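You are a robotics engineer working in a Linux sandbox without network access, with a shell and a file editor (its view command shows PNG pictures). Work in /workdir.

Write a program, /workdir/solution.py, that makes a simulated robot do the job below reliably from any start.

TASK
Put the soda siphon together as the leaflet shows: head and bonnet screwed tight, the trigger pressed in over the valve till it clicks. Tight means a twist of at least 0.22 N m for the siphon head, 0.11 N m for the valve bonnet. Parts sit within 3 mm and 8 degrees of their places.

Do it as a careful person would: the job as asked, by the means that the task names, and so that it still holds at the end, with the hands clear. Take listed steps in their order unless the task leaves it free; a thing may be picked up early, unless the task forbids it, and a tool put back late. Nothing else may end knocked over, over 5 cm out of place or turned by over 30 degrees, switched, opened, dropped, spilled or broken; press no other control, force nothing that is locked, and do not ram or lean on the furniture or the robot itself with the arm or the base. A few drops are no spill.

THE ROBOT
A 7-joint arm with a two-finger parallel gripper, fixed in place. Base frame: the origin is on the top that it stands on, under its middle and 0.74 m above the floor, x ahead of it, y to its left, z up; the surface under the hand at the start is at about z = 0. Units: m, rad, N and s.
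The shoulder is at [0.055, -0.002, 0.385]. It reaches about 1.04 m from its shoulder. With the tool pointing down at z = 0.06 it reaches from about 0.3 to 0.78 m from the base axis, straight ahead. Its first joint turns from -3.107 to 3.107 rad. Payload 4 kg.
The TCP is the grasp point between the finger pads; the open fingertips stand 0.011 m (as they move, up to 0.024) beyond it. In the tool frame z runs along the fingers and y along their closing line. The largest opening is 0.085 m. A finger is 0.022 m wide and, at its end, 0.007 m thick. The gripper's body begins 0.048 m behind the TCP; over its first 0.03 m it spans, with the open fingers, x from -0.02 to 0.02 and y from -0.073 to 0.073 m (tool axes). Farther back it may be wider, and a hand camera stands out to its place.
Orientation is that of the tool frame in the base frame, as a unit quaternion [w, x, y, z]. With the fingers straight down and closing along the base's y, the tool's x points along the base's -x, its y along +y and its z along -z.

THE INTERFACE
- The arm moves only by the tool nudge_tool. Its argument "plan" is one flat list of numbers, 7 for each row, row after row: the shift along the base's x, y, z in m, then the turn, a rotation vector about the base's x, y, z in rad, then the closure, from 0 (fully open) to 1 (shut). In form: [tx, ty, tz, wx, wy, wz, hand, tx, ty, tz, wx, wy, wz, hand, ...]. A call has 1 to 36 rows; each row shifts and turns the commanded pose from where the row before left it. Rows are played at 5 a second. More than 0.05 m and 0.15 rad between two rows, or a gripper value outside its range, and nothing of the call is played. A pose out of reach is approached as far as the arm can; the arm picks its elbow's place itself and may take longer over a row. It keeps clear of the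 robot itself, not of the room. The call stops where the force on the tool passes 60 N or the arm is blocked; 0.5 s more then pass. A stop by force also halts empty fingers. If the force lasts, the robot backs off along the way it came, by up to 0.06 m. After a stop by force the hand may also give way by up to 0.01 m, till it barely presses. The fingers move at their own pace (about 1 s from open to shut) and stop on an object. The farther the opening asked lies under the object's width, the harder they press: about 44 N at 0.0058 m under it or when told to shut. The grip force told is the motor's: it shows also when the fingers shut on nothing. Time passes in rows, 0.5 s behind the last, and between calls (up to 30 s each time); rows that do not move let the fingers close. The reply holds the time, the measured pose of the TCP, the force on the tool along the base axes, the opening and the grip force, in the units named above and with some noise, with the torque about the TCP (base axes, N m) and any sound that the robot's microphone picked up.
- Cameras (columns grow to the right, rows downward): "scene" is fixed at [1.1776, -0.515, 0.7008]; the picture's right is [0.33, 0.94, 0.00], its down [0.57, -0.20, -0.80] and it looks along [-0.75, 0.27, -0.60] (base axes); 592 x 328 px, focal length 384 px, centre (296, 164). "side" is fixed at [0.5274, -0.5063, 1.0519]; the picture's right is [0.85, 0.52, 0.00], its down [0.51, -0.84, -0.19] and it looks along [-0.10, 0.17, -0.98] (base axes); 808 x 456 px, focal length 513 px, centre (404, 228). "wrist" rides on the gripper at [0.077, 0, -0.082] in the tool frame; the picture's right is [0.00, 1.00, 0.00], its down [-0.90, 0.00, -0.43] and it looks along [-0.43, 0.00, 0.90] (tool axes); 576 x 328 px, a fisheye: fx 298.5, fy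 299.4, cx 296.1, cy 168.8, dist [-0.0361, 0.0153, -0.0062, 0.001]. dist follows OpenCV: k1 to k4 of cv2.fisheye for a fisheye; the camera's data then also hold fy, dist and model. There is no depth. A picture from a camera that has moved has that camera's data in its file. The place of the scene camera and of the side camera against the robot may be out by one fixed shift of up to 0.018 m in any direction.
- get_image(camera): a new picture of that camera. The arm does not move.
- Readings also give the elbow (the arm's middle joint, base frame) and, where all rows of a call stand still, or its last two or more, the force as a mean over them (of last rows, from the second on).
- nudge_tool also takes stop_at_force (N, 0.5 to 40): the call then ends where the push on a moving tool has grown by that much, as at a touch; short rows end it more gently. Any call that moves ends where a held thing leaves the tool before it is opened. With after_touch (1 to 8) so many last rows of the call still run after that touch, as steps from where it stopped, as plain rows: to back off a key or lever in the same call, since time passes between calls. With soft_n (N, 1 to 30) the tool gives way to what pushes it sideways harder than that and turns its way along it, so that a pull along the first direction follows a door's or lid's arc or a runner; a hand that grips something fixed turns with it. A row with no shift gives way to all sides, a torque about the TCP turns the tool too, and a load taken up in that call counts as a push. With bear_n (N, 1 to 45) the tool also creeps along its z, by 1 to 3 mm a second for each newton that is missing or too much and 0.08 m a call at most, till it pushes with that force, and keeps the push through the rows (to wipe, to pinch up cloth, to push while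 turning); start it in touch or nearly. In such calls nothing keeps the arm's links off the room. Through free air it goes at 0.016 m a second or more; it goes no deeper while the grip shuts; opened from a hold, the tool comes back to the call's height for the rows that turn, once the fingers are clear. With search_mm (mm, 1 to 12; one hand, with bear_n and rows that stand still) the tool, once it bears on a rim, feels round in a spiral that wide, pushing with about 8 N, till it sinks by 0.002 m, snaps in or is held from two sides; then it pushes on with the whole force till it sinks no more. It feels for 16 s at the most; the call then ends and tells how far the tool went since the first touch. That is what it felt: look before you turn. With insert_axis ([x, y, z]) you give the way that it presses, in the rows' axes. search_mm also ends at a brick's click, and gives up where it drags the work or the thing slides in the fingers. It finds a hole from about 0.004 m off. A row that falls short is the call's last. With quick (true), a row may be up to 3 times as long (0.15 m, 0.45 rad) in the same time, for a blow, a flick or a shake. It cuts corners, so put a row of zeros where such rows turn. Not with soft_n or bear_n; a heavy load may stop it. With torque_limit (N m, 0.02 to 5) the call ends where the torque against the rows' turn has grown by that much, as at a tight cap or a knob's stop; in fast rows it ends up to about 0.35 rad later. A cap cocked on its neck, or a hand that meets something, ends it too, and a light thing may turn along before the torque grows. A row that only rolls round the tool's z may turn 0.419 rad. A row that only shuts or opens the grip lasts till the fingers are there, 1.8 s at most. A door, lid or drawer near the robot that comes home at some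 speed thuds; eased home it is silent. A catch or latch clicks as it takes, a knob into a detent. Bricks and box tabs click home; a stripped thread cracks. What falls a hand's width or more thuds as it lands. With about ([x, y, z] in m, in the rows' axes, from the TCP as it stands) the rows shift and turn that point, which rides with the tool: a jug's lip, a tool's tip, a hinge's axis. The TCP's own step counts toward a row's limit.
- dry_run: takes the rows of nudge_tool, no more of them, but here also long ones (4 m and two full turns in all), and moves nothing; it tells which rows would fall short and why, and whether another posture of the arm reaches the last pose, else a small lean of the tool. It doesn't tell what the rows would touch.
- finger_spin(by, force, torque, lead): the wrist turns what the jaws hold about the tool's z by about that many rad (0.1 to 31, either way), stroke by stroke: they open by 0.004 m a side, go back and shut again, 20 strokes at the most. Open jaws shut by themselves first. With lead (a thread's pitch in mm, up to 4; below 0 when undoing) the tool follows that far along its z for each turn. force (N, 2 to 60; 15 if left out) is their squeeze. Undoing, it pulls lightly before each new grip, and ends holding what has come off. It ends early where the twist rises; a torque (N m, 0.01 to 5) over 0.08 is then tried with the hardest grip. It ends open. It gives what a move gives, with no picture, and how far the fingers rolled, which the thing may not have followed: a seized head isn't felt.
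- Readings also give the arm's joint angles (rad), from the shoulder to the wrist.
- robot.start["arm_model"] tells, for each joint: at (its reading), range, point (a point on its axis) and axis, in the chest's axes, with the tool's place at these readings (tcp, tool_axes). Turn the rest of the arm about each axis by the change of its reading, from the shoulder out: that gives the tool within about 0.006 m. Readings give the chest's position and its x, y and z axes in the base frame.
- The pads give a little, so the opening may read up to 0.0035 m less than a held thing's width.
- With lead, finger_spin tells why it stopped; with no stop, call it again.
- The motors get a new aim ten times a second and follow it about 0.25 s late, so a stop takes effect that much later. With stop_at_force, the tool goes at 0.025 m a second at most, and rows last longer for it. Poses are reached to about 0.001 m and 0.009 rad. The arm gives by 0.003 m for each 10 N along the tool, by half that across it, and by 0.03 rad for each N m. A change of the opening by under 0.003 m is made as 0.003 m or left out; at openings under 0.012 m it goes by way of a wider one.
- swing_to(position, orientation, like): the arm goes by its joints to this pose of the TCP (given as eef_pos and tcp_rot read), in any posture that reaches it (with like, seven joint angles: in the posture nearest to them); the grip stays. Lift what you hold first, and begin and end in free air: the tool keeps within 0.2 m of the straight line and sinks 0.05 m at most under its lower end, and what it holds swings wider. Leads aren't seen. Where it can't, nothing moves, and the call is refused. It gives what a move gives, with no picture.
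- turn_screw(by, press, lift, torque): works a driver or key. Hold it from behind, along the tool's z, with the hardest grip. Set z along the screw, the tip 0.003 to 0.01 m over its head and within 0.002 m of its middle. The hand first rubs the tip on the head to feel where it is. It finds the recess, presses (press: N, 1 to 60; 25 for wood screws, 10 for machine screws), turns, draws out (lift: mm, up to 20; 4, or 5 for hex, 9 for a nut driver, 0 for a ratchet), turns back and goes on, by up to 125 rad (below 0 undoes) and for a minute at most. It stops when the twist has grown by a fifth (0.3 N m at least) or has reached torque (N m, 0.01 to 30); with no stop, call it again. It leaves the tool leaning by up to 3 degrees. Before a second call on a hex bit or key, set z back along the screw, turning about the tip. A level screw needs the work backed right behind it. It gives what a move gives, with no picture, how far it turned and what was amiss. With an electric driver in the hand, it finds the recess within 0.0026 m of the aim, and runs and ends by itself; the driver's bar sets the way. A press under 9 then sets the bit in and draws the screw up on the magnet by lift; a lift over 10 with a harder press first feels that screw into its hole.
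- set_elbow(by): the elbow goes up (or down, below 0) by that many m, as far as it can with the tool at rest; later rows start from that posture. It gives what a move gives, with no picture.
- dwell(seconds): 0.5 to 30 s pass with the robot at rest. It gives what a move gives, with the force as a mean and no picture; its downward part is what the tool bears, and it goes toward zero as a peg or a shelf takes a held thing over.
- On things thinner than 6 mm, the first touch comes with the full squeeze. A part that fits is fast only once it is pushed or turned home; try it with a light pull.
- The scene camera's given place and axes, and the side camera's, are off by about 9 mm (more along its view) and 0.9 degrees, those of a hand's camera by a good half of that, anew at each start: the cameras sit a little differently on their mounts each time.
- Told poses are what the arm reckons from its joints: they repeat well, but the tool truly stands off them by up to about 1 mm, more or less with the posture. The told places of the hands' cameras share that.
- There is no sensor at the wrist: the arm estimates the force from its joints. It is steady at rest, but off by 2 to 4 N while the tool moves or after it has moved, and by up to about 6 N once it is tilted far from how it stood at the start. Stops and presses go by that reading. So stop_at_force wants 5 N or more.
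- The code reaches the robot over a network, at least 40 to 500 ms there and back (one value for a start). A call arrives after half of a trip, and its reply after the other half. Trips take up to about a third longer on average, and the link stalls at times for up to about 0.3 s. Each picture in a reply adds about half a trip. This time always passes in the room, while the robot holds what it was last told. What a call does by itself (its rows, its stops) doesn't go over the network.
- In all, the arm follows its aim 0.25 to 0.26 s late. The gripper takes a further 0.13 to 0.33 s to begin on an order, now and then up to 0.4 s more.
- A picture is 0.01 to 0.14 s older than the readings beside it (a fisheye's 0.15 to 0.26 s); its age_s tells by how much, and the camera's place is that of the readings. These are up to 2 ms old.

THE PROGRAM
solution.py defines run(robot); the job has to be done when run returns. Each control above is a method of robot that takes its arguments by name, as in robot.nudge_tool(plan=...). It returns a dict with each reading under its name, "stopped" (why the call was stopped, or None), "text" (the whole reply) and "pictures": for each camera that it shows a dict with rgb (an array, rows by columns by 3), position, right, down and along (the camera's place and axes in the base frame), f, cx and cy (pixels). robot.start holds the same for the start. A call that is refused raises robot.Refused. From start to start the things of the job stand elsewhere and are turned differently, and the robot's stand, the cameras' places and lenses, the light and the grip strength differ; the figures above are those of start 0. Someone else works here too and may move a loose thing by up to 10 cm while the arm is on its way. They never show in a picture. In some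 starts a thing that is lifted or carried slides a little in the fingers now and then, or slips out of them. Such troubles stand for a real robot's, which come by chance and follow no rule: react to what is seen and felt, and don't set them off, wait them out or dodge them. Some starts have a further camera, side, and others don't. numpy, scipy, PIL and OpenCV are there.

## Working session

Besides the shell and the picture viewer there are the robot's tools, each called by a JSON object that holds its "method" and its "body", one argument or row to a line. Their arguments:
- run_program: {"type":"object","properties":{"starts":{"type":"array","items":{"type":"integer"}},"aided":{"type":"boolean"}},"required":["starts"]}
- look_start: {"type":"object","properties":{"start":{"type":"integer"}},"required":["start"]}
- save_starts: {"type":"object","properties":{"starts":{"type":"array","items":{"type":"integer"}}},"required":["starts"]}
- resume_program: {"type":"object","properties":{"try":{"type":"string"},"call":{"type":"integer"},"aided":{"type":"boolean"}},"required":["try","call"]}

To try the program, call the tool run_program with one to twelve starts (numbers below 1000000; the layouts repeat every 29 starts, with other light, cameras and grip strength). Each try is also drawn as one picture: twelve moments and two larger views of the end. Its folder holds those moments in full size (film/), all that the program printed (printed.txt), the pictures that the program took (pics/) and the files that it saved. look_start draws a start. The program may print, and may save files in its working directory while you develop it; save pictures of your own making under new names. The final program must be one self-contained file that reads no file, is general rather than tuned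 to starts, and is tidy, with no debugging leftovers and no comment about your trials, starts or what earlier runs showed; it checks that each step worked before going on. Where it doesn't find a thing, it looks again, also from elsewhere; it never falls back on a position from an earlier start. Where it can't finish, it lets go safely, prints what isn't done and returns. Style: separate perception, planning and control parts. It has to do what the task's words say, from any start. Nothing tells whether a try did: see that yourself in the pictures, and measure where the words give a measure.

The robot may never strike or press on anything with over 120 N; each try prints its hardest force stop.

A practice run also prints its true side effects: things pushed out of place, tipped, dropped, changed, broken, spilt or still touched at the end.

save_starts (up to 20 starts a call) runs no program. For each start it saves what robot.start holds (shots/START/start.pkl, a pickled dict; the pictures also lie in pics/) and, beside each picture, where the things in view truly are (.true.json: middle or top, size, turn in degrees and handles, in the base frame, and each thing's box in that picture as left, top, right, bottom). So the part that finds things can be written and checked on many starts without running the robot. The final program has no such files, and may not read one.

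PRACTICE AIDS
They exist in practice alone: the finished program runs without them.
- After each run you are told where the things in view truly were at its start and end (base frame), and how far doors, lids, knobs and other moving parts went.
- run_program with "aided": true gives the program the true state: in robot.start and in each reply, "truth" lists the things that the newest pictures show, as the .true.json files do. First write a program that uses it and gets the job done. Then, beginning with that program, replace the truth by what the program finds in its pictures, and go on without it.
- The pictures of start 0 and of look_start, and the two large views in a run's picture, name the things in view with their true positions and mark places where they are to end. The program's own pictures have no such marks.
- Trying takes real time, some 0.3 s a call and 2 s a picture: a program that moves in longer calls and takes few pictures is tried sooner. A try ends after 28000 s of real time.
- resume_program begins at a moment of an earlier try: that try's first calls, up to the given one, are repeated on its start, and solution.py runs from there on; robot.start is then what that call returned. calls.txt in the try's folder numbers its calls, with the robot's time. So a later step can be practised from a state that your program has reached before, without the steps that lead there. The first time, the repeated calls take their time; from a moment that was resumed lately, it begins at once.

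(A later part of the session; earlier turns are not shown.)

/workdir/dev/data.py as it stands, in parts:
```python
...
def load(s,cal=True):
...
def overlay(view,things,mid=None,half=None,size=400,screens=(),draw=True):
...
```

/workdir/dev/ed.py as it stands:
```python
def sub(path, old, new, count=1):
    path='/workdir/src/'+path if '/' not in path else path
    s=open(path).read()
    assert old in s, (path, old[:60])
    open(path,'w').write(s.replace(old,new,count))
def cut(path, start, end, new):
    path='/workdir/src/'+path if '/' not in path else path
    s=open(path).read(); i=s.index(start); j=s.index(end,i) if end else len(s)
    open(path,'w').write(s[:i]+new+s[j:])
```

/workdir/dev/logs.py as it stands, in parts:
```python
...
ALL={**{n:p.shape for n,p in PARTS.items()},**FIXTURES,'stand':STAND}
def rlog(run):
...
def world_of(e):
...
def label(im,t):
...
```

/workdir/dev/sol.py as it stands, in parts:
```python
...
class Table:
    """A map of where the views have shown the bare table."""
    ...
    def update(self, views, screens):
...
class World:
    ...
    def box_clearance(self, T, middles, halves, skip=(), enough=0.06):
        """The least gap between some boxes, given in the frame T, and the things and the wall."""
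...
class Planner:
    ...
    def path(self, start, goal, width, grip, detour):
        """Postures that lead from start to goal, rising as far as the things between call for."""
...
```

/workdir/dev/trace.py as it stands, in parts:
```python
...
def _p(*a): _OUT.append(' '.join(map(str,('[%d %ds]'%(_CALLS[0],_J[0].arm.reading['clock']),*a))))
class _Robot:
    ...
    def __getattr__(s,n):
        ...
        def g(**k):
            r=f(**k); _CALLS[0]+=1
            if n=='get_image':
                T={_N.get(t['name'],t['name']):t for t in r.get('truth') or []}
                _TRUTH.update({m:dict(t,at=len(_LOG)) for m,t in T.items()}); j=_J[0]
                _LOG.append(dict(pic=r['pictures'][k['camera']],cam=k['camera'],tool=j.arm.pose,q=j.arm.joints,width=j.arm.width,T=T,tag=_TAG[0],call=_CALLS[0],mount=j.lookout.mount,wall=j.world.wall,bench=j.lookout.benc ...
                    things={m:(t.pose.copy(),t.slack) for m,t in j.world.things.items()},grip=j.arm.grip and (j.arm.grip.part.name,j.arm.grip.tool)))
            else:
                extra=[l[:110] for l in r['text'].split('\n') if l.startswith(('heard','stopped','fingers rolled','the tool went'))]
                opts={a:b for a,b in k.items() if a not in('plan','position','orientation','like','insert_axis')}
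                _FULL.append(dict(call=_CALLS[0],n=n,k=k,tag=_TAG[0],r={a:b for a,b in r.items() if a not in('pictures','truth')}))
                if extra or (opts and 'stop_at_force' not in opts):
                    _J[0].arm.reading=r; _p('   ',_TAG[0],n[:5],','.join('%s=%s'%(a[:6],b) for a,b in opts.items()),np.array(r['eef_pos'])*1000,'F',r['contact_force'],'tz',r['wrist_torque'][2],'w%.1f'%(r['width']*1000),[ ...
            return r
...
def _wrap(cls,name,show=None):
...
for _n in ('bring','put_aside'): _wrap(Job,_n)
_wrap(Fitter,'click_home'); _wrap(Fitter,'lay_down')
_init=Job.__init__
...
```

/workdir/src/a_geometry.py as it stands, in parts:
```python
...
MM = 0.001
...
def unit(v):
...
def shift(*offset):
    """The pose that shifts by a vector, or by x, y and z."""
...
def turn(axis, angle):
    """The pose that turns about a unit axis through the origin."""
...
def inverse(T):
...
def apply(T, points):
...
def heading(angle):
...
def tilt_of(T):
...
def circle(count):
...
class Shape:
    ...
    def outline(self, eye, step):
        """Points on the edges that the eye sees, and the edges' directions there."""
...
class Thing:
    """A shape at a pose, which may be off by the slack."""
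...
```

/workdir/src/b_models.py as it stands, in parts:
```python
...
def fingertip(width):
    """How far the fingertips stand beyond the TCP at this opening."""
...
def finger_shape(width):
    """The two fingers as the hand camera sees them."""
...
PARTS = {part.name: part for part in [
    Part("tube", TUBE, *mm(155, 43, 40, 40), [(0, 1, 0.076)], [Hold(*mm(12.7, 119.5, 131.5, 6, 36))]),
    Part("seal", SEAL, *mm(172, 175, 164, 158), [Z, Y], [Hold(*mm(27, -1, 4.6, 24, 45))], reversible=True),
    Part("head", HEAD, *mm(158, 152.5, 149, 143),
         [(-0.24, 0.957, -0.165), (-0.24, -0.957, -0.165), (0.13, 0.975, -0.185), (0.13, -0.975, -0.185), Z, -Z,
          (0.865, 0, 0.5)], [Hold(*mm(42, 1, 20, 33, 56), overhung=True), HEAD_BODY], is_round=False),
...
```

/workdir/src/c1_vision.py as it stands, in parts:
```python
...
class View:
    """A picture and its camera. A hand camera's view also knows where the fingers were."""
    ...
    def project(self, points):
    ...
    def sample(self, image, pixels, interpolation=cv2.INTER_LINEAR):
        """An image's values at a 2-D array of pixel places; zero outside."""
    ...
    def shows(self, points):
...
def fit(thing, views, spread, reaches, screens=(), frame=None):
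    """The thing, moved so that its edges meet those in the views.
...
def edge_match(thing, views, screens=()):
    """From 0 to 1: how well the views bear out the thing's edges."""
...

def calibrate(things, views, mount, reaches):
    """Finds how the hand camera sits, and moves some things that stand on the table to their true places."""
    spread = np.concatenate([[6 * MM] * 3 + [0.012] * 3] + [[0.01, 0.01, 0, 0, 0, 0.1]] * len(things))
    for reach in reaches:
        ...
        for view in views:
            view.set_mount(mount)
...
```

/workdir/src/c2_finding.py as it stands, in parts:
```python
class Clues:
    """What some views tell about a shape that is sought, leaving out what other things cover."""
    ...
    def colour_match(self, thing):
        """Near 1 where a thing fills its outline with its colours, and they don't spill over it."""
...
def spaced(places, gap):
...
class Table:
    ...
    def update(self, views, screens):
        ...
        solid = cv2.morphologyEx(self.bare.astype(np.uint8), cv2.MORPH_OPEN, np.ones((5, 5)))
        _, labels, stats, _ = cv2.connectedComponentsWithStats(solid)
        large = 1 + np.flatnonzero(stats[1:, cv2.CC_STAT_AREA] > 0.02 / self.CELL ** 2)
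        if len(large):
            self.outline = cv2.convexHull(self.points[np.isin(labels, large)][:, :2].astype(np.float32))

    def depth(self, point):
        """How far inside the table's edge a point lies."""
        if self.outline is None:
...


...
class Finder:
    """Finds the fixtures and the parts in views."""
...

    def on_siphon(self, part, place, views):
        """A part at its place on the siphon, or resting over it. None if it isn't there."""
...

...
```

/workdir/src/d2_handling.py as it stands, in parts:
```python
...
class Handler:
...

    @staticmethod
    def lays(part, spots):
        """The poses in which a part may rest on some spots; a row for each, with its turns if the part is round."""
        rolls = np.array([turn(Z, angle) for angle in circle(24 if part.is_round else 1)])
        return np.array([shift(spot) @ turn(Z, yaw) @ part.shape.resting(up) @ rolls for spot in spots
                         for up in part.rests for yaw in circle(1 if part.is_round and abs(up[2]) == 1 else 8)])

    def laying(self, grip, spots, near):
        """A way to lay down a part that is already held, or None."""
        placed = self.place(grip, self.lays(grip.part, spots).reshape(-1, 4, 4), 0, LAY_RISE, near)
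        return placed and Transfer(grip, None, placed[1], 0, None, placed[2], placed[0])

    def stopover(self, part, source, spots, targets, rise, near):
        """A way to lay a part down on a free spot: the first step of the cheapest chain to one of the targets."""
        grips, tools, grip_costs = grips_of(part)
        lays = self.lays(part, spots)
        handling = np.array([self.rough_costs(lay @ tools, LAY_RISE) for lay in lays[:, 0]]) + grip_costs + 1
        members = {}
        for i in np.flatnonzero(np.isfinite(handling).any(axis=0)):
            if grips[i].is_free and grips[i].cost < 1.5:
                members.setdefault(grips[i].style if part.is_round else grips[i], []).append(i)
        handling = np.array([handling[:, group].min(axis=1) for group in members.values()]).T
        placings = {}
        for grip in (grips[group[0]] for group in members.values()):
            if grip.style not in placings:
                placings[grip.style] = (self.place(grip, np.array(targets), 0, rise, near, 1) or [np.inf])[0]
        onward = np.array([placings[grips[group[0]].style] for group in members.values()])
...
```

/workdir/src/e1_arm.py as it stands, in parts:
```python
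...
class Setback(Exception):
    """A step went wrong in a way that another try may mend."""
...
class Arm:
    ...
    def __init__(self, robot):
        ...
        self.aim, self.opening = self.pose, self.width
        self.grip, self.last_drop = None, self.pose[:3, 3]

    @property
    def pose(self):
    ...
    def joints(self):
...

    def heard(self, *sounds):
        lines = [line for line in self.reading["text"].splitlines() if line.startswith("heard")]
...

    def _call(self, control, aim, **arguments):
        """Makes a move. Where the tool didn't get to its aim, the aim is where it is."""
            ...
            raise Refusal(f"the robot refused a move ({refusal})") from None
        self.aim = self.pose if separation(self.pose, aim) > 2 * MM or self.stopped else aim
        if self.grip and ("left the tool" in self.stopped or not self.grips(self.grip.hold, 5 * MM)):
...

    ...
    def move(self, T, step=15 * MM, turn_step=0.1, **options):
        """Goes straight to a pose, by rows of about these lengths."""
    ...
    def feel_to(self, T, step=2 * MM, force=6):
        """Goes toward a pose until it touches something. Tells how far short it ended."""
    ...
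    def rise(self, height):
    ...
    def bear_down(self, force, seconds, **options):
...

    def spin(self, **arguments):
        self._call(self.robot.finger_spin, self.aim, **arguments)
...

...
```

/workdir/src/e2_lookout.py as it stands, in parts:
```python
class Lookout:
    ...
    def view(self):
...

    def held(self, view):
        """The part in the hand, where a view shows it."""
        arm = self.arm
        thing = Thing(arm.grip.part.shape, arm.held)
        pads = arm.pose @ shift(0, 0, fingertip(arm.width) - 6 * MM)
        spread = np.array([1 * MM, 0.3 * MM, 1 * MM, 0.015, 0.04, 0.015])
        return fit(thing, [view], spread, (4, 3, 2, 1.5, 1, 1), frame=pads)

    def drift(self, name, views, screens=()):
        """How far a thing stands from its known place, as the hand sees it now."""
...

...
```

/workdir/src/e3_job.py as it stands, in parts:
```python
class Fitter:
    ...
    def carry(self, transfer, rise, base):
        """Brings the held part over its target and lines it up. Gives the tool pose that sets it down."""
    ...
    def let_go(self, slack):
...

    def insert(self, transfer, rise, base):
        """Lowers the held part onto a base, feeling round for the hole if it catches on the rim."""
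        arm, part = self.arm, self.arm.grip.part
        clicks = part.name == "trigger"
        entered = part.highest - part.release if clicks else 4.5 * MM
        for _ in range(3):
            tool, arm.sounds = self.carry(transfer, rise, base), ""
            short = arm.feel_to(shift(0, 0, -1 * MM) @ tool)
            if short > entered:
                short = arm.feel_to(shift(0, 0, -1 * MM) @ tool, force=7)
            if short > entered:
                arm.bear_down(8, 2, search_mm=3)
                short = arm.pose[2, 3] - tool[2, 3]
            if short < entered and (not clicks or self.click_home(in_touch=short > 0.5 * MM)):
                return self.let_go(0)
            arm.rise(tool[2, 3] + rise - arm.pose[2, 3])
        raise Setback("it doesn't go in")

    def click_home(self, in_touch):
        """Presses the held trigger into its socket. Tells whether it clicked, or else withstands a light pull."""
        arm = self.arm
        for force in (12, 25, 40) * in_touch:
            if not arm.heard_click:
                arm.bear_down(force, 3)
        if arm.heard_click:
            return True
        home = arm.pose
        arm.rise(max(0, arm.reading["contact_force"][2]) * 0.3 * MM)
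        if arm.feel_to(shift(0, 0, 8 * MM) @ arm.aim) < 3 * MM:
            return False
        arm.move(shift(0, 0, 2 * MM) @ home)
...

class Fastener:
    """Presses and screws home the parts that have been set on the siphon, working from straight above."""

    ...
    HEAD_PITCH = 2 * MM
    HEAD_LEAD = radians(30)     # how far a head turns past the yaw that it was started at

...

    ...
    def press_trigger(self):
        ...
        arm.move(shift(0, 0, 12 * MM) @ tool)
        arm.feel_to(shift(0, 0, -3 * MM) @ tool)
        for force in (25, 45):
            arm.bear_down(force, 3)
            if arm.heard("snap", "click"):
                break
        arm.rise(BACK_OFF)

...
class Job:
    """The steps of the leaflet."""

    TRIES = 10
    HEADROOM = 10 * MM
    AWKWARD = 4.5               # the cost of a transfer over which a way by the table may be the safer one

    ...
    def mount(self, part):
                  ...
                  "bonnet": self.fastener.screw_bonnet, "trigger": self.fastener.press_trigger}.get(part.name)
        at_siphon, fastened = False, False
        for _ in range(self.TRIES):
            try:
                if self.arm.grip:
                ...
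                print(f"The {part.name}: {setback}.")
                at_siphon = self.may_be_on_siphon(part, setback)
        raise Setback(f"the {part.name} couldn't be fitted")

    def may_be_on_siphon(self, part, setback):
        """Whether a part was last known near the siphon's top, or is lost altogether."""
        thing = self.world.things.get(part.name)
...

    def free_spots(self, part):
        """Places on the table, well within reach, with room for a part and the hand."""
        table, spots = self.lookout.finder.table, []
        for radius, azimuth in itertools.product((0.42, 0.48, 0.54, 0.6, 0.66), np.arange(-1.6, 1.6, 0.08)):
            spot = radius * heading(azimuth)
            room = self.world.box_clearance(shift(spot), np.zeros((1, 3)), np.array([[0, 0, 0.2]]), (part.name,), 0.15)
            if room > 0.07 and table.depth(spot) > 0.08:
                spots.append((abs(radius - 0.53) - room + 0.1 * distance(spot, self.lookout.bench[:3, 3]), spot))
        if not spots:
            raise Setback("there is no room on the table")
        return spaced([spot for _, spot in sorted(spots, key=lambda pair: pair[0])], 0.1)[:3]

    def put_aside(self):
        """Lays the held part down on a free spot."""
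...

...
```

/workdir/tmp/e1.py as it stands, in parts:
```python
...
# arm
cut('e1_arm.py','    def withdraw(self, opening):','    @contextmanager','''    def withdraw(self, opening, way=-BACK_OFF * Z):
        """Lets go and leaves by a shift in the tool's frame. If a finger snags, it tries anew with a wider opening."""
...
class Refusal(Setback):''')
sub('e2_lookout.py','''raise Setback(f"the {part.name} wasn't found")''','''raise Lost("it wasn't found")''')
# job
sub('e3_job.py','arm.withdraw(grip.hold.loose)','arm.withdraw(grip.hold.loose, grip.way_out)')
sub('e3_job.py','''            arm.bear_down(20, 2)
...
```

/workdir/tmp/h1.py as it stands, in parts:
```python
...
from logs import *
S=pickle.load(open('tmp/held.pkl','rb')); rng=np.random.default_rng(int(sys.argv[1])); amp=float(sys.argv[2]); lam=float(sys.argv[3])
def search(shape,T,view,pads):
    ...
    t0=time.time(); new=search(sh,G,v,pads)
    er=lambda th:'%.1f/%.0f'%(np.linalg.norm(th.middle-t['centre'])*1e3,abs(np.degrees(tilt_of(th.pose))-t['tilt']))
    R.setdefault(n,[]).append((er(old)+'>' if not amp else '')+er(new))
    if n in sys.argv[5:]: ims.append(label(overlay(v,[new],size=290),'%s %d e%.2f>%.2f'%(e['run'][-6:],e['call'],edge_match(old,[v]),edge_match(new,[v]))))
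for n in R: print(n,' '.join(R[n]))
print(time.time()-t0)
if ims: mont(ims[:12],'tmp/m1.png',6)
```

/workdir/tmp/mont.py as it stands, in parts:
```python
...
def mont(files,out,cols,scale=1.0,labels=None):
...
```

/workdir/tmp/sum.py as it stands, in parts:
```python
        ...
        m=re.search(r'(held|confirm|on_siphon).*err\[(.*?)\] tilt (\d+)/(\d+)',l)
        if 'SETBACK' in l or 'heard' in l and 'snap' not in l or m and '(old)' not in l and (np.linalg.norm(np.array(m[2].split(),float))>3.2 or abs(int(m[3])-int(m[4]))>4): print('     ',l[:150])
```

```bash
cd /workdir && cat > tmp/e2.py <<'EOF'
from ed import *
cut('e3_job.py','    def insert(self, transfer, rise, base):','class Fastener','''    def insert(self, transfer, rise, base):
        """Lowers the held part onto a base, feeling round for the hole if it catches on the rim."""
        arm, part = self.arm, self.arm.grip.part
        is_trigger = part.name == "trigger"
        entered = part.highest - part.release if is_trigger else 4.5 * MM
        for _ in range(3):
            tool, clicks = self.carry(transfer, rise, base), arm.clicks
            short = arm.feel_to(shift(0, 0, -1 * MM) @ tool)
            if short > entered:
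                short = arm.feel_to(shift(0, 0, -1 * MM) @ tool, force=7)
            if short > entered:
                arm.bear_down(8, 2, search_mm=3)
                short = arm.pose[2, 3] - tool[2, 3]
            if short < entered and (not is_trigger or arm.press_to_click(clicks) or self.is_fast()):
                return self.let_go(0)
            arm.rise(tool[2, 3] + rise - arm.pose[2, 3])
        raise Setback("it doesn't go in")

    def is_fast(self):
        """Whether the held part withstands a light pull upward."""
        arm = self.arm
        arm.rise(0.5 * MM)
        home = arm.aim
        if arm.feel_to(shift(0, 0, 8 * MM) @ home) < 3 * MM:
            return False
        arm.move(home)
        return True


''')
sub('e3_job.py','''        arm.feel_to(shift(0, 0, -3 * MM) @ tool)
        for force in (25, 45):
            arm.bear_down(force, 3)
            if arm.heard("snap", "click"):
                break
''','''        clicks = arm.clicks
        arm.feel_to(shift(0, 0, -6 * MM) @ tool)
        arm.press_to_click(clicks)
''')
cut('e1_arm.py','    def heard(self, *sounds):','    def _call(','')
sub('e1_arm.py','''        self.grip, self.last_drop = None, self.pose[:3, 3]
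''','''        self.grip, self.last_drop, self.clicks = None, self.pose[:3, 3], 0
''')
sub('e1_arm.py','''        self.aim = self.pose if separation''','''        self.clicks += any(sound in str(self.reading.get("heard")) for sound in ("snap", "click"))
        self.aim = self.pose if separation''')
sub('e1_arm.py','''    def spin(self''','''    def press_to_click(self, clicks_before):
        """Bears down harder and harder until something has clicked. Tells whether it has."""
        for force in (12, 25, 38, 45):
            if self.clicks == clicks_before:
                self.bear_down(force, 3)
        return self.clicks > clicks_before

    def spin(self''')
sub('e3_job.py','HEAD_LEAD = radians(30)','HEAD_LEAD = radians(22)')
sub('e3_job.py','''        at_siphon, fastened = False, False
        for _ in range(self.TRIES):
''','''        at_siphon, fastened, searches = False, False, 0
        for _ in range(self.TRIES):
''')
sub('e3_job.py','''                at_siphon = self.may_be_on_siphon(part, setback)
''','''                at_siphon = self.may_be_on_siphon(part, setback)
                searches += isinstance(setback, Lost)
                if searches == self.SEARCHES:
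                    break
''')
sub('e3_job.py','    TRIES = 10\n','    TRIES, SEARCHES = 12, 2\n')
sub('e3_job.py','if room > 0.07 and table.depth(spot) > 0.08:','if room > 0.07 and table.is_bare(spot, 0.07):')
sub('c2_finding.py','''    def depth(self, point):
        """How far inside the table's edge''','''    def is_bare(self, point, radius):
        """Whether the table has been seen all round a point."""
        return self.bare[np.linalg.norm(self.points - point, axis=2) < radius].mean() > 0.9

    def depth(self, point):
        """How far inside the table's edge''')
# in-hand fit
cut('e2_lookout.py','    def held(self, view):','    def drift(','''    def held(self, view):
        """The part in the hand, where a view shows it."""
        arm = self.arm
        return self.finder.in_hand(arm.grip.part, arm.held, arm.pose @ shift(0, 0, fingertip(arm.width) - 6 * MM), view)

''')
sub('c2_finding.py','''    def on_siphon(self, part, place, views):''','''    @staticmethod
    def in_hand(part, expected, pads, view):
        """A held part, which may have slid along the pads or turned between them. The pads are a tool pose."""
        shape, clues, held = part.shape, Clues(part.shape, [view]), inverse(pads) @ expected

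        def slides(poses):
            moves = inverse(pads) @ np.asarray(poses) @ inverse(held)
            return np.stack([moves[..., 0, 3] / (4 * MM), moves[..., 2, 3] / (4 * MM), moves[..., 0, 2] / 0.1], axis=-1)

        def merit(thing):
            slide = np.linalg.norm(slides(thing.pose))
            return edge_match(thing, [view]) + 0.3 * clues.colour_match(thing) - 0.03 * slide

        grid = itertools.product(np.linspace(-8, 8, 13) * MM, np.linspace(-4, 8, 7) * MM, np.linspace(-0.21, 0.21, 7))
        poses = np.array([pads @ shift(x, 0, z) @ turn(Y, angle) @ held for x, z, angle in grid])
        steps, guesses = slides(poses), []
        for i in np.argsort(0.03 * np.linalg.norm(steps, axis=1) - outline_contrast(shape, expected, poses, view)):
            if len(guesses) < 8 and all(np.abs(steps[i] - steps[j]).max() > 0.6 for j in guesses):
                guesses.append(i)
        spread = np.array([1 * MM, 0.3 * MM, 1 * MM, 0.015, 0.04, 0.015])
        near = fit(Thing(shape, expected), [view], spread, (4, 3, 2, 1.5, 1, 1), frame=pads)
        far = max((fit(Thing(shape, T), [view], spread * [2, 1, 2, 1, 1.5, 1], (3, 2, 1.5, 1, 1), frame=pads)
                   for T in [expected, *poses[guesses]]), key=merit)
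        return far if merit(far) > merit(near) + (0.2 if part.name in ("tube", "stem", "spring") else 0.01) else near

    def on_siphon(self, part, place, views):''')
sub('c1_vision.py','''def calibrate(''','''def outline_contrast(shape, T, poses, view):
    """From 0 to 1, for each of some poses near T: how much of the shape's outline runs along edges of a view."""
    points, along = shape.outline(apply(inverse(T), view.eye), max(1 * MM, shape.radius / 20))
    seen = view.shows(apply(T, points))
    if not seen.any():
        return np.zeros(len(poses))
    pixels, ahead = (view.project(ends[seen] @ np.swapaxes(poses[:, :3, :3], 1, 2) + poses[:, None, :3, 3])
                     for ends in (points, points + 0.1 * MM * along))
    across = unit(ahead - pixels)[..., ::-1] * [1.5, -1.5]
    contrast = np.linalg.norm(view.sample(view.smooth, pixels + across) - view.sample(view.smooth, pixels - across), axis=2)
    shown = view.sample(view.unblocked, pixels, cv2.INTER_NEAREST)
    edginess = shown * contrast ** 2 / (contrast ** 2 + 0.08 ** 2)
    return edginess.sum(axis=1) / (0.8 * shown.sum(axis=1) + 0.2 * seen.sum() + 3)


def calibrate(''')
sub('/workdir/dev/trace.py',"_wrap(Fitter,'click_home'); ","_wrap(Fitter,'is_fast',lambda s,r:str(r)); ")
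EOF
PYTHONPATH=dev python tmp/e2.py; ./build.sh dev/trace.py
cat > tmp/h2.py <<'EOF'
import sys; sys.path[:0]=['dev','tmp']
from logs import *
S=pickle.load(open('tmp/held.pkl','rb')); rng=np.random.default_rng(int(sys.argv[1])); amp=float(sys.argv[2]); R={}; ims=[]
for e in S:
    n=e['grip'][0]; sh=ALL[n]; P=e['tool']@inverse(e['grip'][1]); t=e['T'][n]
    v=View(e['pic'],e['mount'],Thing(finger_shape(e['width']),e['tool'])); pads=e['tool']@shift(0,0,fingertip(e['width'])-6*MM)
    G=pads@shift(amp*rng.uniform(-5,5)*MM,0,amp*rng.uniform(-5,2)*MM)@turn(Y,amp*radians(rng.uniform(-7,7)))@inverse(pads)@P
    t0=time.time(); new=Finder.in_hand(PARTS[n],G,pads,v)
    er=lambda th:'%.1f/%.0f'%(np.linalg.norm(th.middle-t['centre'])*1e3,abs(np.degrees(tilt_of(th.pose))-t['tilt']))
    R.setdefault(n,[]).append(er(new))
    if n in sys.argv[3:]: ims.append(label(overlay(v,[new],size=290),'%s %d e%.2f'%(e['run'][-6:],e['call'],edge_match(new,[v]))))
for n in R: print(n,' '.join(R[n]))
print(time.time()-t0)
if ims: mont(ims[:12],'tmp/m1.png',6)
EOF
export OMP_NUM_THREADS=1; python tmp/h2.py 0 0; python tmp/h2.py 0 1;  python -c "
import pickle
C,S=pickle.load(open('/workdir/runs/029_start3/calls.pkl','rb'))
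print([repr(c['r']['heard']) for c in C if 'heard' in c['r']])"
```

```text
tube 0.8/0 1.0/0 0.8/0 1.4/0 1.8/0 1.5/0 0.3/1 0.2/1 1.1/1
seal 0.4/1 1.0/1 1.0/0 0.6/0 2.0/0 1.1/1 0.3/1 0.3/0 0.6/0
head 1.9/0 1.8/2 1.8/1 1.0/0 1.3/1 1.2/0 0.7/0 1.1/0 1.1/1 1.8/1 1.5/0
stem 0.6/1 0.9/1 0.8/2 0.5/0 0.7/2 1.1/0 0.9/0 0.3/1 0.4/0 1.1/0
spring 0.6/0 2.0/1 2.3/3 1.7/3 1.2/1 1.2/1 0.9/3
bonnet 0.6/0 0.3/0 1.1/0 0.9/0 1.2/0 0.5/0 1.1/1
trigger 1.6/0 1.9/1 1.7/0 1.2/0 2.0/0 1.4/1 0.9/0 1.6/0 3.2/2 1.2/1 2.9/0 1.9/0 1.8/2
0.1544499397277832
tube 2.5/2 1.2/1 3.6/1 5.8/6 2.4/1 6.2/5 0.5/1 6.3/2 1.4/1
seal 2.1/1 1.4/1 1.2/1 1.1/0 3.7/1 2.1/2 1.0/0 1.5/0 1.2/1
head 2.2/0 1.1/3 1.6/1 0.8/0 0.7/0 1.4/0 1.1/0 1.2/0 1.1/1 1.9/1 2.6/0
stem 1.9/8 2.9/6 0.1/3 1.4/1 0.8/3 6.6/1 3.2/1 1.4/3 1.8/7 2.5/1
spring 4.9/0 2.0/6 5.5/1 2.6/9 7.7/8 3.8/2 3.8/0
bonnet 0.3/1 0.6/0 1.0/0 0.9/0 1.5/0 0.6/0 1.1/1
trigger 1.9/1 2.4/1 1.6/0 1.2/1 1.4/0 1.5/1 0.9/0 1.5/1 3.6/3 1.4/1 2.9/0 1.9/1 1.9/2
0.1504514217376709
["'snap'"]
```

```bash
cd /workdir && export OMP_NUM_THREADS=1; cat > tmp/f1.py <<'EOF'
import sys; sys.path[:0]=['dev','tmp']
from logs import *
ims=[]
for run in sys.argv[1:]:
    L=rlog(run); S=[e for e in L if e['tag']=='survey' and e['cam']=='wrist']; e=next(x for x in L if x['tag'].startswith('locate'))
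    w=world_of(e); tb=Table(); tb.update([s['view'] for s in S],[w.things['leaflet']])
    class J: pass
    j=J(); j.world=w; j.lookout=J(); j.lookout.finder=J(); j.lookout.finder.table=tb; j.lookout.bench=e['bench']
    im=np.dstack([tb.bare*120]*3).astype(np.uint8); px=lambda p:tuple(((np.asarray(p)[:2]-tb.CORNER)/tb.CELL).astype(int).tolist())
    B=e['bench']; cv2.polylines(im,[np.array([px(apply(B,[x,y,0])) for x,y in((-.65,-.24),(.65,-.24),(.65,.48),(-.65,.48))])],True,(0,255,0))
    for n,t in w.things.items(): cv2.circle(im,px(t.middle),3,(0,0,255),-1)
    t0=time.time()
    try:
        for s in Job.free_spots(j,PARTS['trigger']): cv2.circle(im,px(s),14,(255,255,0),1)
    except Setback as x: print(run,x)
    ims.append(label(im,run))
print(time.time()-t0); mont(ims,'tmp/m1.png',4)
EOF
python tmp/f1.py 029_start1 029_start2 029_start3 029_start4 029_start5 029_start6 028_start0 027_start8; sed -n 46,58p runs/029_start1/trace.txt; python tmp/c.py 029_start1 186 204
```

```text
029_start2 there is no room on the table
[178 433s] state_of head home
[185 451s] note stem q1.35 n2 err[-1.2 -0.5 -0. ] tilt 94/95
[185 451s] transfer stem a100 back6 up0 tilt6 g1.2 c5.3
[185 451s] transfer stem a100 back4 up0 tilt6 g0.2 c5.6
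[185 451s] stopover up [ 0.   1.  -0.1]
[191 465s] confirm q1.13 err[-1.2 -0.6 -0. ] tilt 94/95
[195 472s] pick w6.3 f35
[201 489s] SETBACK in insert no free way was found
[205 500s] held stem moved [-0.3 -0.   0. ] rot [-0.   1.6  0.2] e0.65 err[-0.6 -0.1 -0.3] tilt 93/95
[207 501s] held stem moved [ 0.3 -0.  -0.1] rot [ 0.   0.3 -0. ] e0.72 err[-0.3  0.  -0.5] tilt 94/96
[219 525s] note stem q1.33 n2 err[-0.5 -0.9 -0. ] tilt 94/95
[219 525s] transfer stem a90 back4 up0 tilt4 g0.2 c2.2
[224 538s] confirm q1.44 err[-0.5 -1.  -0. ] tilt 94/95
186 nudge 1 [] [ 304.2 -147.1   91.2] yaw 133 tilt 20 q7 1.61 w24.3 g0 [-1.5, 1.4, 3.5] 0.37 
187 swing 0 [] [ 304.1 -146.6  120. ] yaw 133 tilt 20 q7 1.70 w24.3 g0 [-1.2, 1.1, -0.9] -0.08 
188 swing 0 [] [ 347.2 -198.4  109. ] yaw 120 tilt 13 q7 1.13 w24.3 g0 [-1.6, 1.2, -0.3] 0.01 
189 swing 0 [] [ 268.1 -148.9  120.3] yaw 105 tilt 6 q7 0.47 w24.3 g0 [-1.5, -1.2, 0.5] -0.03 
190 swing 0 [] [ 269.  -148.7   77.9] yaw 105 tilt 6 q7 0.73 w24.0 g0 [-0.2, 0.4, 2.3] 0.3 
192 nudge 2 [] [ 268.6 -148.    67.9] yaw 105 tilt 6 q7 0.82 w24.3 g0 [0.3, 1.3, 2.7] 0.3 
193 nudge 10 [6] [ 267.7 -144.4   27.8] yaw 105 tilt 6 q7 1.15 w24.3 g0 [-0.6, 0.5, 2.1] 0.19 
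194 nudge 1 [] [ 267.5 -144.3   28. ] yaw 105 tilt 6 q7 1.15 w6.3 g35 [-0.7, 0.4, 2.2] 0.17 
195 nudge 4 [] [ 267.4 -144.7   57.9] yaw 105 tilt 6 q7 0.93 w6.3 g35 [-1.3, 1.0, 0.5] -0.13 
196 swing 0 [] [ 327.6 -138.9  168.1] yaw 109 tilt 8 q7 0.32 w6.3 g35 [-2.5, -0.3, 1.4] -0.28 
197 swing 0 [] [ 267.4 -143.6  270.4] yaw 105 tilt 6 q7 -0.27 w6.3 g35 [-0.2, -0.1, 1.0] -0.05 
198 swing 0 [] [350.9 -73.8 213.4] yaw 81 tilt 43 q7 -0.23 w6.3 g35 [-1.7, 0.5, 2.1] -0.12 
199 swing 0 [] [351.5 -73.8 253.4] yaw 81 tilt 43 q7 -0.30 w6.3 g35 [-0.7, 0.1, 1.1] -0.22 
200 swing 0 [] [ 186.6 -197.5  414.4] yaw 45 tilt 58 q7 -0.32 w6.3 g35 [0.4, 1.2, 1.4] -0.27 
201 swing 0 [] [ 300.3 -328.7  323.8] yaw -63 tilt 80 q7 -0.78 w6.3 g35 [-1.4, 0.7, 3.1] -0.58 
202 swing 0 [] [ 455.2 -559.2  190.8] yaw -26 tilt 49 q7 -0.54 w6.3 g35 [-3.1, -1.0, -1.6] 0.11 
203 swing 0 [] [ 542.2 -286.8  120. ] yaw -45 tilt 6 q7 -0.29 w6.3 g35 [-1.8, -0.6, 1.0] -0.08 
204 swing 0 [] [ 542.3 -287.    57.8] yaw -45 tilt 6 q7 -0.29 w6.3 g35 [-1.1, 0.0, 2.2] 0.07 Traceback (most recent call last):
  File "/workdir/tmp/f1.py", line 8, in <module>
    j=J(); j.world=w; j.lookout=J(); j.lookout.finder=J(); j.lookout.finder.table=tb; j.lookout.bench=e['bench']
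                                                                                                      ~^^^^^^^^^
KeyError: 'bench'
```

View /workdir/tmp/m1.png

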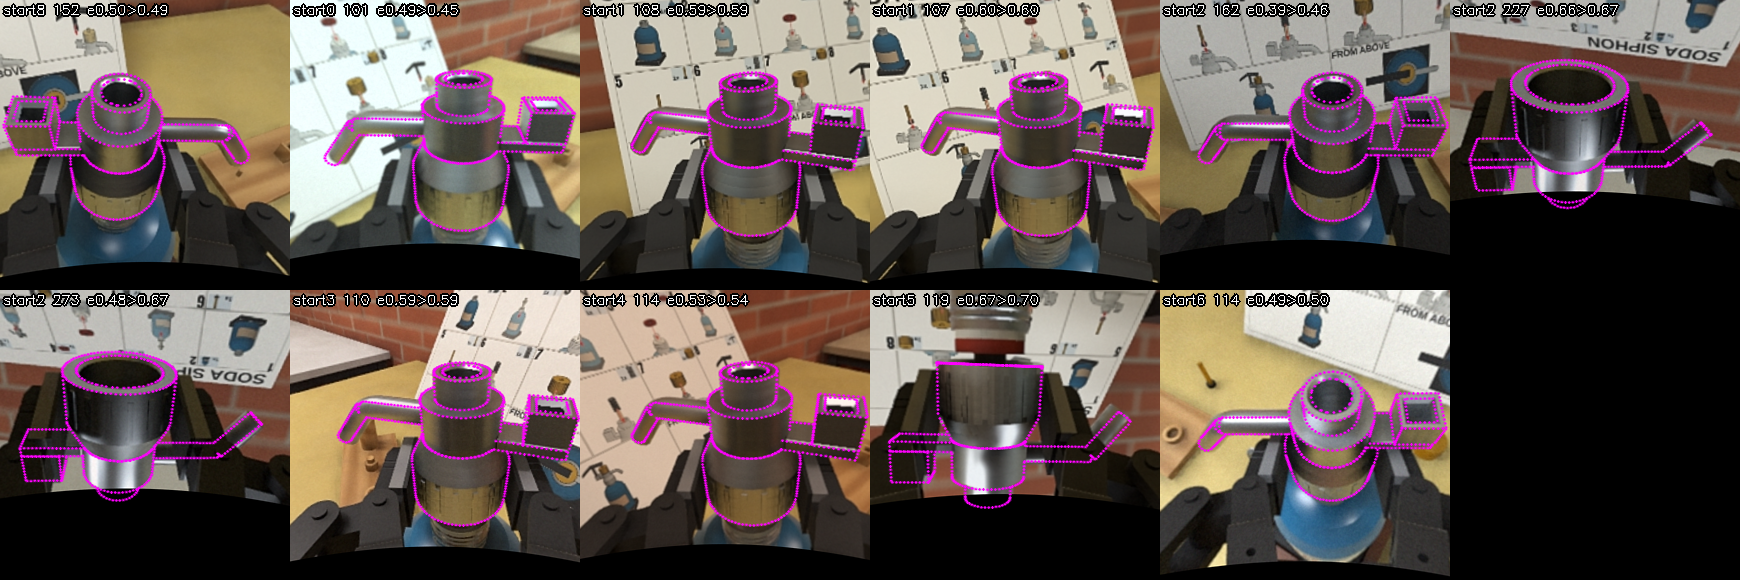

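```bash
cd /workdir && export OMP_NUM_THREADS=1; python tmp/f1.py 029_start1 029_start2 029_start3 029_start4 029_start5 029_start6; grep -n "refus" runs/029_start1/calls.txt | head; sed -n 196,208p runs/029_start1/calls.txt | cut -c1-250
```

```text
029_start2 there is no room on the table
0.3987312316894531
196 475.8 s swing_to
197 478.5 s swing_to
198 481.2 s swing_to
199 482.8 s swing_to
200 486.2 s swing_to
201 489.4 s swing_to
202 494.2 s swing_to
203 499.0 s swing_to
204 500.3 s swing_to
205 500.6 s get_image
206 501.9 s nudge_tool
207 502.1 s get_image
208 503.3 s nudge_tool
```

View /workdir/tmp/m1.png

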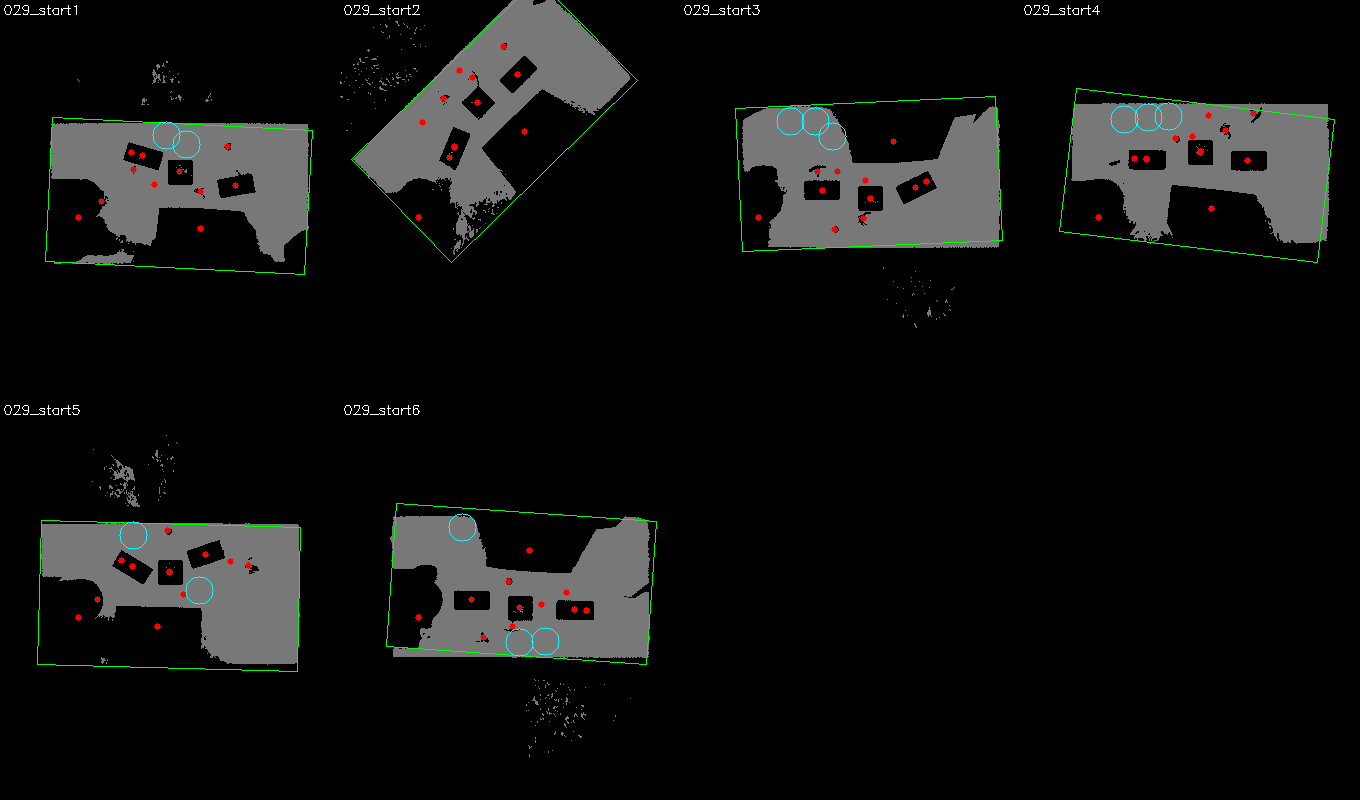

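```bash
cd /workdir && export OMP_NUM_THREADS=1; cat > tmp/e3.py <<'EOF'
from ed import *
cut('e3_job.py','    def free_spots(self, part):','    def put_aside','''    def free_spots(self, part):
        """Places on the bare table, well within reach and away from its edge, with room for a part and the hand."""
        table, spots = self.lookout.finder.table, []
        for radius, azimuth in itertools.product(np.arange(0.36, 0.68, 0.03), np.arange(-1.6, 1.6, 0.06)):
            spot = radius * heading(azimuth)
            room = self.world.box_clearance(shift(spot), np.zeros((1, 3)), np.array([[0, 0, 0.2]]), (part.name,), 0.1)
            if room > 0.04 and table.depth(spot) > 0.07 and table.is_bare(spot, 0.06):
                spots.append((0.5 * abs(radius - 0.52) - room - 0.7 * min(table.depth(spot), 0.14), spot))
        if not spots:
            raise Setback("there is no room on the table")
        return spaced([spot for _, spot in sorted(spots, key=lambda pair: pair[0])], 0.1)[:3]

''')
sub('c2_finding.py','''        _, labels, stats, _ = cv2.connectedComponentsWithStats(solid)
        large = 1 + np.flatnonzero(stats[1:, cv2.CC_STAT_AREA] > 0.02 / self.CELL ** 2)
        if len(large):
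''','''        _, labels, stats, _ = cv2.connectedComponentsWithStats(solid)
        areas = stats[1:, cv2.CC_STAT_AREA]
        large = 1 + np.flatnonzero(areas > max(0.02 / self.CELL ** 2, 0.2 * areas.max(initial=0)))
        if len(large):
''')
sub('c2_finding.py','''        return self.bare[np.linalg.norm(self.points - point, axis=2) < radius].mean() > 0.9
''','''        near = np.hypot(self.points[..., 0] - point[0], self.points[..., 1] - point[1]) < radius
        return self.bare[near].mean() > 0.85
''')
sub('/workdir/dev/trace.py','''            r=f(**k); _CALLS[0]+=1
''','''            try: r=f(**k)
            except s._r.Refused as e: _p('REFUSED',n,str(e)[:200],np.round(k.get('like',[]),2).tolist(),'from',_J[0].arm.joints.round(2).tolist()); raise
            _CALLS[0]+=1
''')
sub('/workdir/tmp/sum.py',"if 'SETBACK' in l or","if 'SETBACK' in l or 'REFUSED' in l or")
EOF
PYTHONPATH=dev python tmp/e3.py; ./build.sh dev/trace.py; python tmp/f1.py 029_start1 029_start2 029_start3 029_start4 029_start5 029_start6; time tmp/par2.sh tmp/p1.py
```

```text
0.1537790298461914
0 tube a0 b0 t0 g0.0 c0.8 0s | seal a0 b0 t0 g0.0 c1.3 0s | head a90 b-4 t17 g-0.2 c2.1 0s | stem a0 b0 t0 g0.0 c2.2 0s | spri a0 b0 t0 g0.0 c0.5 0s | bonn a15 b0 t15 g0.2 c1.3 0s | trig a66 b6 t24 g0.7 c4.2 1s
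1 tube a0 b0 t0 g0.0 c0.7 0s | seal a0 b0 t0 g0.0 c1.4 0s | head a90 b-8 t9 g-0.3 c1.8 1s | stem* a100 b4 t5 g0.2 c5.5 3s | spri a0 b0 t0 g0.0 c1.7 0s | bonn a15 b0 t15 g0.2 c0.9 0s | trig* a90 b2 t21 g0.1 c5.7 3s
2 tube a45 b0 t45 g0.0 c1.4 0s | seal a0 b0 t0 g0.0 c2.0 0s | head a90 b-8 t9 g-0.3 c2.3 1s | stem a0 b0 t0 g0.0 c0.9 0s | spri a0 b0 t0 g0.0 c0.6 0s | bonn a30 b0 t30 g0.3 c1.4 0s | trig* a90 b2 t0 g0.1 c4.4 2s
3 tube a15 b0 t15 g0.4 c1.2 0s | seal a0 b0 t0 g0.0 c1.3 0s | head a90 b-8 t9 g-0.3 c2.6 1s | stem a0 b0 t0 g0.0 c1.2 0s | spri a0 b0 t0 g0.0 c1.5 0s | bonn a0 b0 t0 g0.0 c1.6 0s | trig* a80 b2 t10 g0.1 c6.3 2s
4 tube a45 b0 t45 g0.0 c1.5 0s | seal a0 b0 t0 g0.0 c2.2 0s | head a90 b-8 t9 g-0.3 c2.0 1s | stem a0 b0 t0 g0.0 c0.5 0s | spri a15 b0 t15 g0.4 c1.3 1s | bonn a0 b0 t0 g0.0 c0.6 0s | trig* a72 b4 t18 g1.3 c6.4 1s
5 tube a45 b0 t45 g0.0 c1.3 0s | seal a45 b0 t45 g0.0 c1.3 0s | head a80 b-4 t19 g-0.1 c2.6 0s | stem a0 b0 t0 g0.0 c0.4 0s | spri a0 b0 t0 g0.0 c1.5 0s | bonn a0 b0 t0 g0.0 c0.5 0s | trig a66 b6 t24 g0.6 c3.7 0s
6 tube a15 b0 t15 g0.4 c1.4 0s | seal a0 b0 t0 g0.0 c1.2 0s | head a80 b-4 t19 g-0.1 c1.9 1s | stem a0 b0 t0 g0.0 c0.8 0s | spri a0 b0 t0 g0.0 c0.5 0s | bonn a0 b0 t0 g0.0 c0.9 0s | trig a60 b8 t30 g1.2 c3.5 1s
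7 tube a45 b0 t45 g0.0 c1.5 0s | seal a0 b0 t0 g0.0 c2.2 0s | head a100 b2 t28 g0.1 c2.6 1s | stem a0 b0 t0 g0.0 c2.2 0s | spri a0 b0 t0 g0.0 c0.4 0s | bonn a0 b0 t0 g0.0 c0.4 0s | trig a66 b6 t24 g0.7 c3.7 1s
8 tube a0 b0 t0 g0.0 c0.7 0s | seal a0 b0 t0 g0.0 c1.0 0s | head a90 b-8 t9 g-0.3 c1.8 1s | stem a0 b0 t0 g0.0 c0.4 0s | spri a15 b0 t15 g0.4 c1.1 0s | bonn a0 b0 t0 g0.0 c0.4 0s | trig* a90 b2 t0 g0.1 c4.6 2s
9 tube a0 b0 t0 g0.0 c1.1 0s | seal a0 b0 t0 g0.0 c1.6 0s | head a90 b-8 t9 g-0.3 c2.0 1s | stem a0 b0 t0 g0.0 c1.7 0s | spri a45 b0 t45 g0.0 c1.6 1s | bonn a0 b0 t0 g0.0 c0.8 0s | trig* a90 b2 t0 g0.1 c5.0 2s
10 tube a0 b0 t0 g0.0 c1.0 0s | seal a0 b0 t0 g0.0 c2.1 0s | head a90 b-8 t9 g-0.3 c1.9 1s | stem a0 b0 t0 g0.0 c1.5 0s | spri a45 b0 t45 g0.0 c1.8 0s | bonn a0 b0 t0 g0.0 c0.5 0s | trig a66 b6 t24 g0.6 c4.4 1s
11 tube a0 b0 t0 g0.0 c0.8 0s | seal a0 b0 t0 g0.0 c2.0 0s | head a90 b-8 t9 g-0.3 c1.9 1s | stem a0 b0 t0 g0.0 c1.5 0s | spri a45 b0 t45 g0.0 c1.8 0s | bonn a0 b0 t0 g0.0 c0.6 0s | trig a66 b6 t24 g0.6 c4.0 1s
12 tube a45 b0 t45 g0.0 c1.6 0s | seal a45 b0 t45 g0.0 c1.7 0s | head a90 b-8 t9 g-0.3 c1.8 1s | stem a0 b0 t0 g0.0 c1.2 0s | spri a0 b0 t0 g0.0 c1.4 0s | bonn a0 b0 t0 g0.0 c1.0 0s | trig* a100 b2 t10 g0.2 c5.1 2s
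13 tube a0 b0 t0 g0.0 c0.5 0s | seal a0 b0 t0 g0.0 c0.5 0s | head a90 b-8 t9 g-0.3 c1.8 0s | stem a0 b0 t0 g0.0 c0.7 0s | spri a0 b0 t0 g0.0 c0.5 0s | bonn a0 b0 t0 g0.0 c0.8 0s | trig a66 b6 t24 g0.6 c3.6 0s
14 tube a0 b0 t0 g0.0 c0.6 0s | seal a0 b0 t0 g0.0 c0.9 0s | head a90 b-8 t9 g-0.3 c1.8 0s | stem a0 b0 t0 g0.0 c0.4 0s | spri a0 b0 t0 g0.0 c0.6 0s | bonn a0 b0 t0 g0.0 c0.5 0s | trig a60 b8 t26 g1.2 c3.9 0s
15 tube a0 b0 t0 g0.0 c0.7 0s | seal a0 b0 t0 g0.0 c1.1 0s | head a90 b-4 t17 g-0.2 c2.0 0s | stem a0 b0 t0 g0.0 c0.4 0s | spri a0 b0 t0 g0.0 c0.5 0s | bonn a0 b0 t0 g0.0 c0.5 0s | trig* a66 b6 t24 g1.6 c6.9 1s
16 tube a45 b0 t45 g0.0 c1.3 0s | seal a0 b0 t0 g0.0 c2.0 0s | head a90 b-8 t9 g-0.3 c2.1 0s | stem a0 b0 t0 g0.0 c0.5 0s | spri a0 b0 t0 g0.0 c0.8 0s | bonn a0 b0 t0 g0.0 c0.5 0s | trig* a90 b2 t14 g0.1 c5.7 2s
17 tube a45 b0 t45 g0.0 c1.4 0s | seal a0 b0 t0 g0.0 c1.9 0s | head a90 b-8 t9 g-0.3 c2.0 1s | stem a0 b0 t0 g0.0 c0.4 0s | spri a45 b0 t45 g0.0 c1.9 0s | bonn a15 b0 t15 g0.2 c1.1 0s | trig* a90 b2 t0 g0.1 c4.6 3s
18 tube a0 b0 t0 g0.0 c1.3 0s | seal a0 b0 t0 g0.0 c2.0 0s | head a90 b-8 t9 g-0.3 c1.7 1s | stem a0 b0 t0 g0.0 c0.8 0s | spri a0 b0 t0 g0.0 c0.4 0s | bonn a0 b0 t0 g0.0 c1.1 0s | trig a60 b8 t30 g1.2 c4.3 0s
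19 tube a45 b0 t45 g0.0 c1.5 0s | seal a0 b0 t0 g0.0 c1.8 0s | head a90 b-8 t9 g-0.3 c1.7 1s | stem a0 b0 t0 g0.0 c1.2 0s | spri a0 b0 t0 g0.0 c0.8 1s | bonn a0 b0 t0 g0.0 c0.7 0s | trig* a108 b4 t18 g0.4 c5.6 1s
20 tube a0 b0 t0 g0.0 c0.7 0s | seal a0 b0 t0 g0.0 c1.3 0s | head a90 b-8 t9 g-0.3 c1.9 1s | stem a0 b0 t0 g0.0 c1.1 0s | spri a0 b0 t0 g0.0 c0.5 0s | bonn a15 b0 t15 g0.2 c1.2 0s | trig a66 b6 t24 g0.6 c3.6 1s
21 tube a0 b0 t0 g0.0 c1.1 0s | seal a0 b0 t0 g0.0 c1.6 0s | head a100 b0 t1 g0.0 c3.8 1s | stem a0 b0 t0 g0.0 c0.5 0s | spri a0 b0 t0 g0.0 c0.6 1s | bonn a15 b0 t15 g0.2 c0.9 0s | trig a66 b6 t18 g0.6 c3.4 1s
22 tube a0 b0 t0 g0.0 c0.7 0s | seal a0 b0 t0 g0.0 c1.5 0s | head a90 b-8 t9 g-0.3 c1.8 1s | stem a0 b0 t0 g0.0 c0.5 0s | spri a0 b0 t0 g0.0 c0.6 1s | bonn a0 b0 t0 g0.0 c1.0 0s | trig* a100 b4 t10 g0.3 c4.9 1s
23 tube a0 b0 t0 g0.0 c1.1 0s | seal a0 b0 t0 g0.0 c1.8 0s | head a90 b-8 t9 g-0.3 c1.9 1s | stem a0 b0 t0 g0.0 c1.5 0s | spri a0 b0 t0 g0.0 c0.5 0s | bonn a0 b0 t0 g0.0 c0.5 0s | trig* a90 b2 t0 g0.1 c4.6 3s
24 tube a0 b0 t0 g0.0 c1.5 0s | seal a0 b0 t0 g0.0 c1.9 0s | head a90 b4 t30 g0.2 c2.4 1s | stem a0 b0 t0 g0.0 c0.7 0s | spri a0 b0 t0 g0.0 c0.5 1s | bonn a15 b0 t15 g0.2 c1.3 0s | trig* a90 b2 t0 g0.1 c4.2 2s
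25 tube a15 b0 t15 g0.4 c1.0 0s | seal a0 b0 t0 g0.0 c0.7 0s | head a90 b-4 t17 g-0.2 c2.2 1s | stem* a100 b4 t5 g0.2 c4.1 3s | spri a0 b0 t0 g0.0 c1.0 0s | bonn a0 b0 t0 g0.0 c1.6 0s | trig a60 b8 t30 g1.2 c3.5 1s
26 tube a0 b0 t0 g0.0 c1.2 0s | seal a0 b0 t0 g0.0 c1.9 0s | head a90 b-8 t9 g-0.3 c2.1 1s | stem a0 b0 t0 g0.0 c0.4 0s | spri a0 b0 t0 g0.0 c0.5 0s | bonn a30 b0 t30 g0.3 c1.4 0s | trig a66 b6 t24 g0.6 c3.4 1s
27 tube a0 b0 t0 g0.0 c1.4 0s | seal a0 b0 t0 g0.0 c2.2 0s | head a90 b-8 t9 g-0.3 c1.9 1s | stem a15 b0 t15 g0.2 c2.4 0s | spri a0 b0 t0 g0.0 c1.7 0s | bonn a30 b0 t30 g0.3 c1.6 0s | trig* a90 b2 t0 g0.2 c5.5 2s
28 tube a0 b0 t0 g0.0 c1.3 0s | seal a0 b0 t0 g0.0 c1.5 0s | head a90 b-4 t19 g-0.2 c2.3 0s | stem a0 b0 t0 g0.0 c0.5 0s | spri a0 b0 t0 g0.0 c0.7 0s | bonn a0 b0 t0 g0.0 c0.5 0s | trig* a90 b2 t0 g0.1 c4.4 2s
real	0m58.912s
user	1m56.756s
sys	0m0.225s
```

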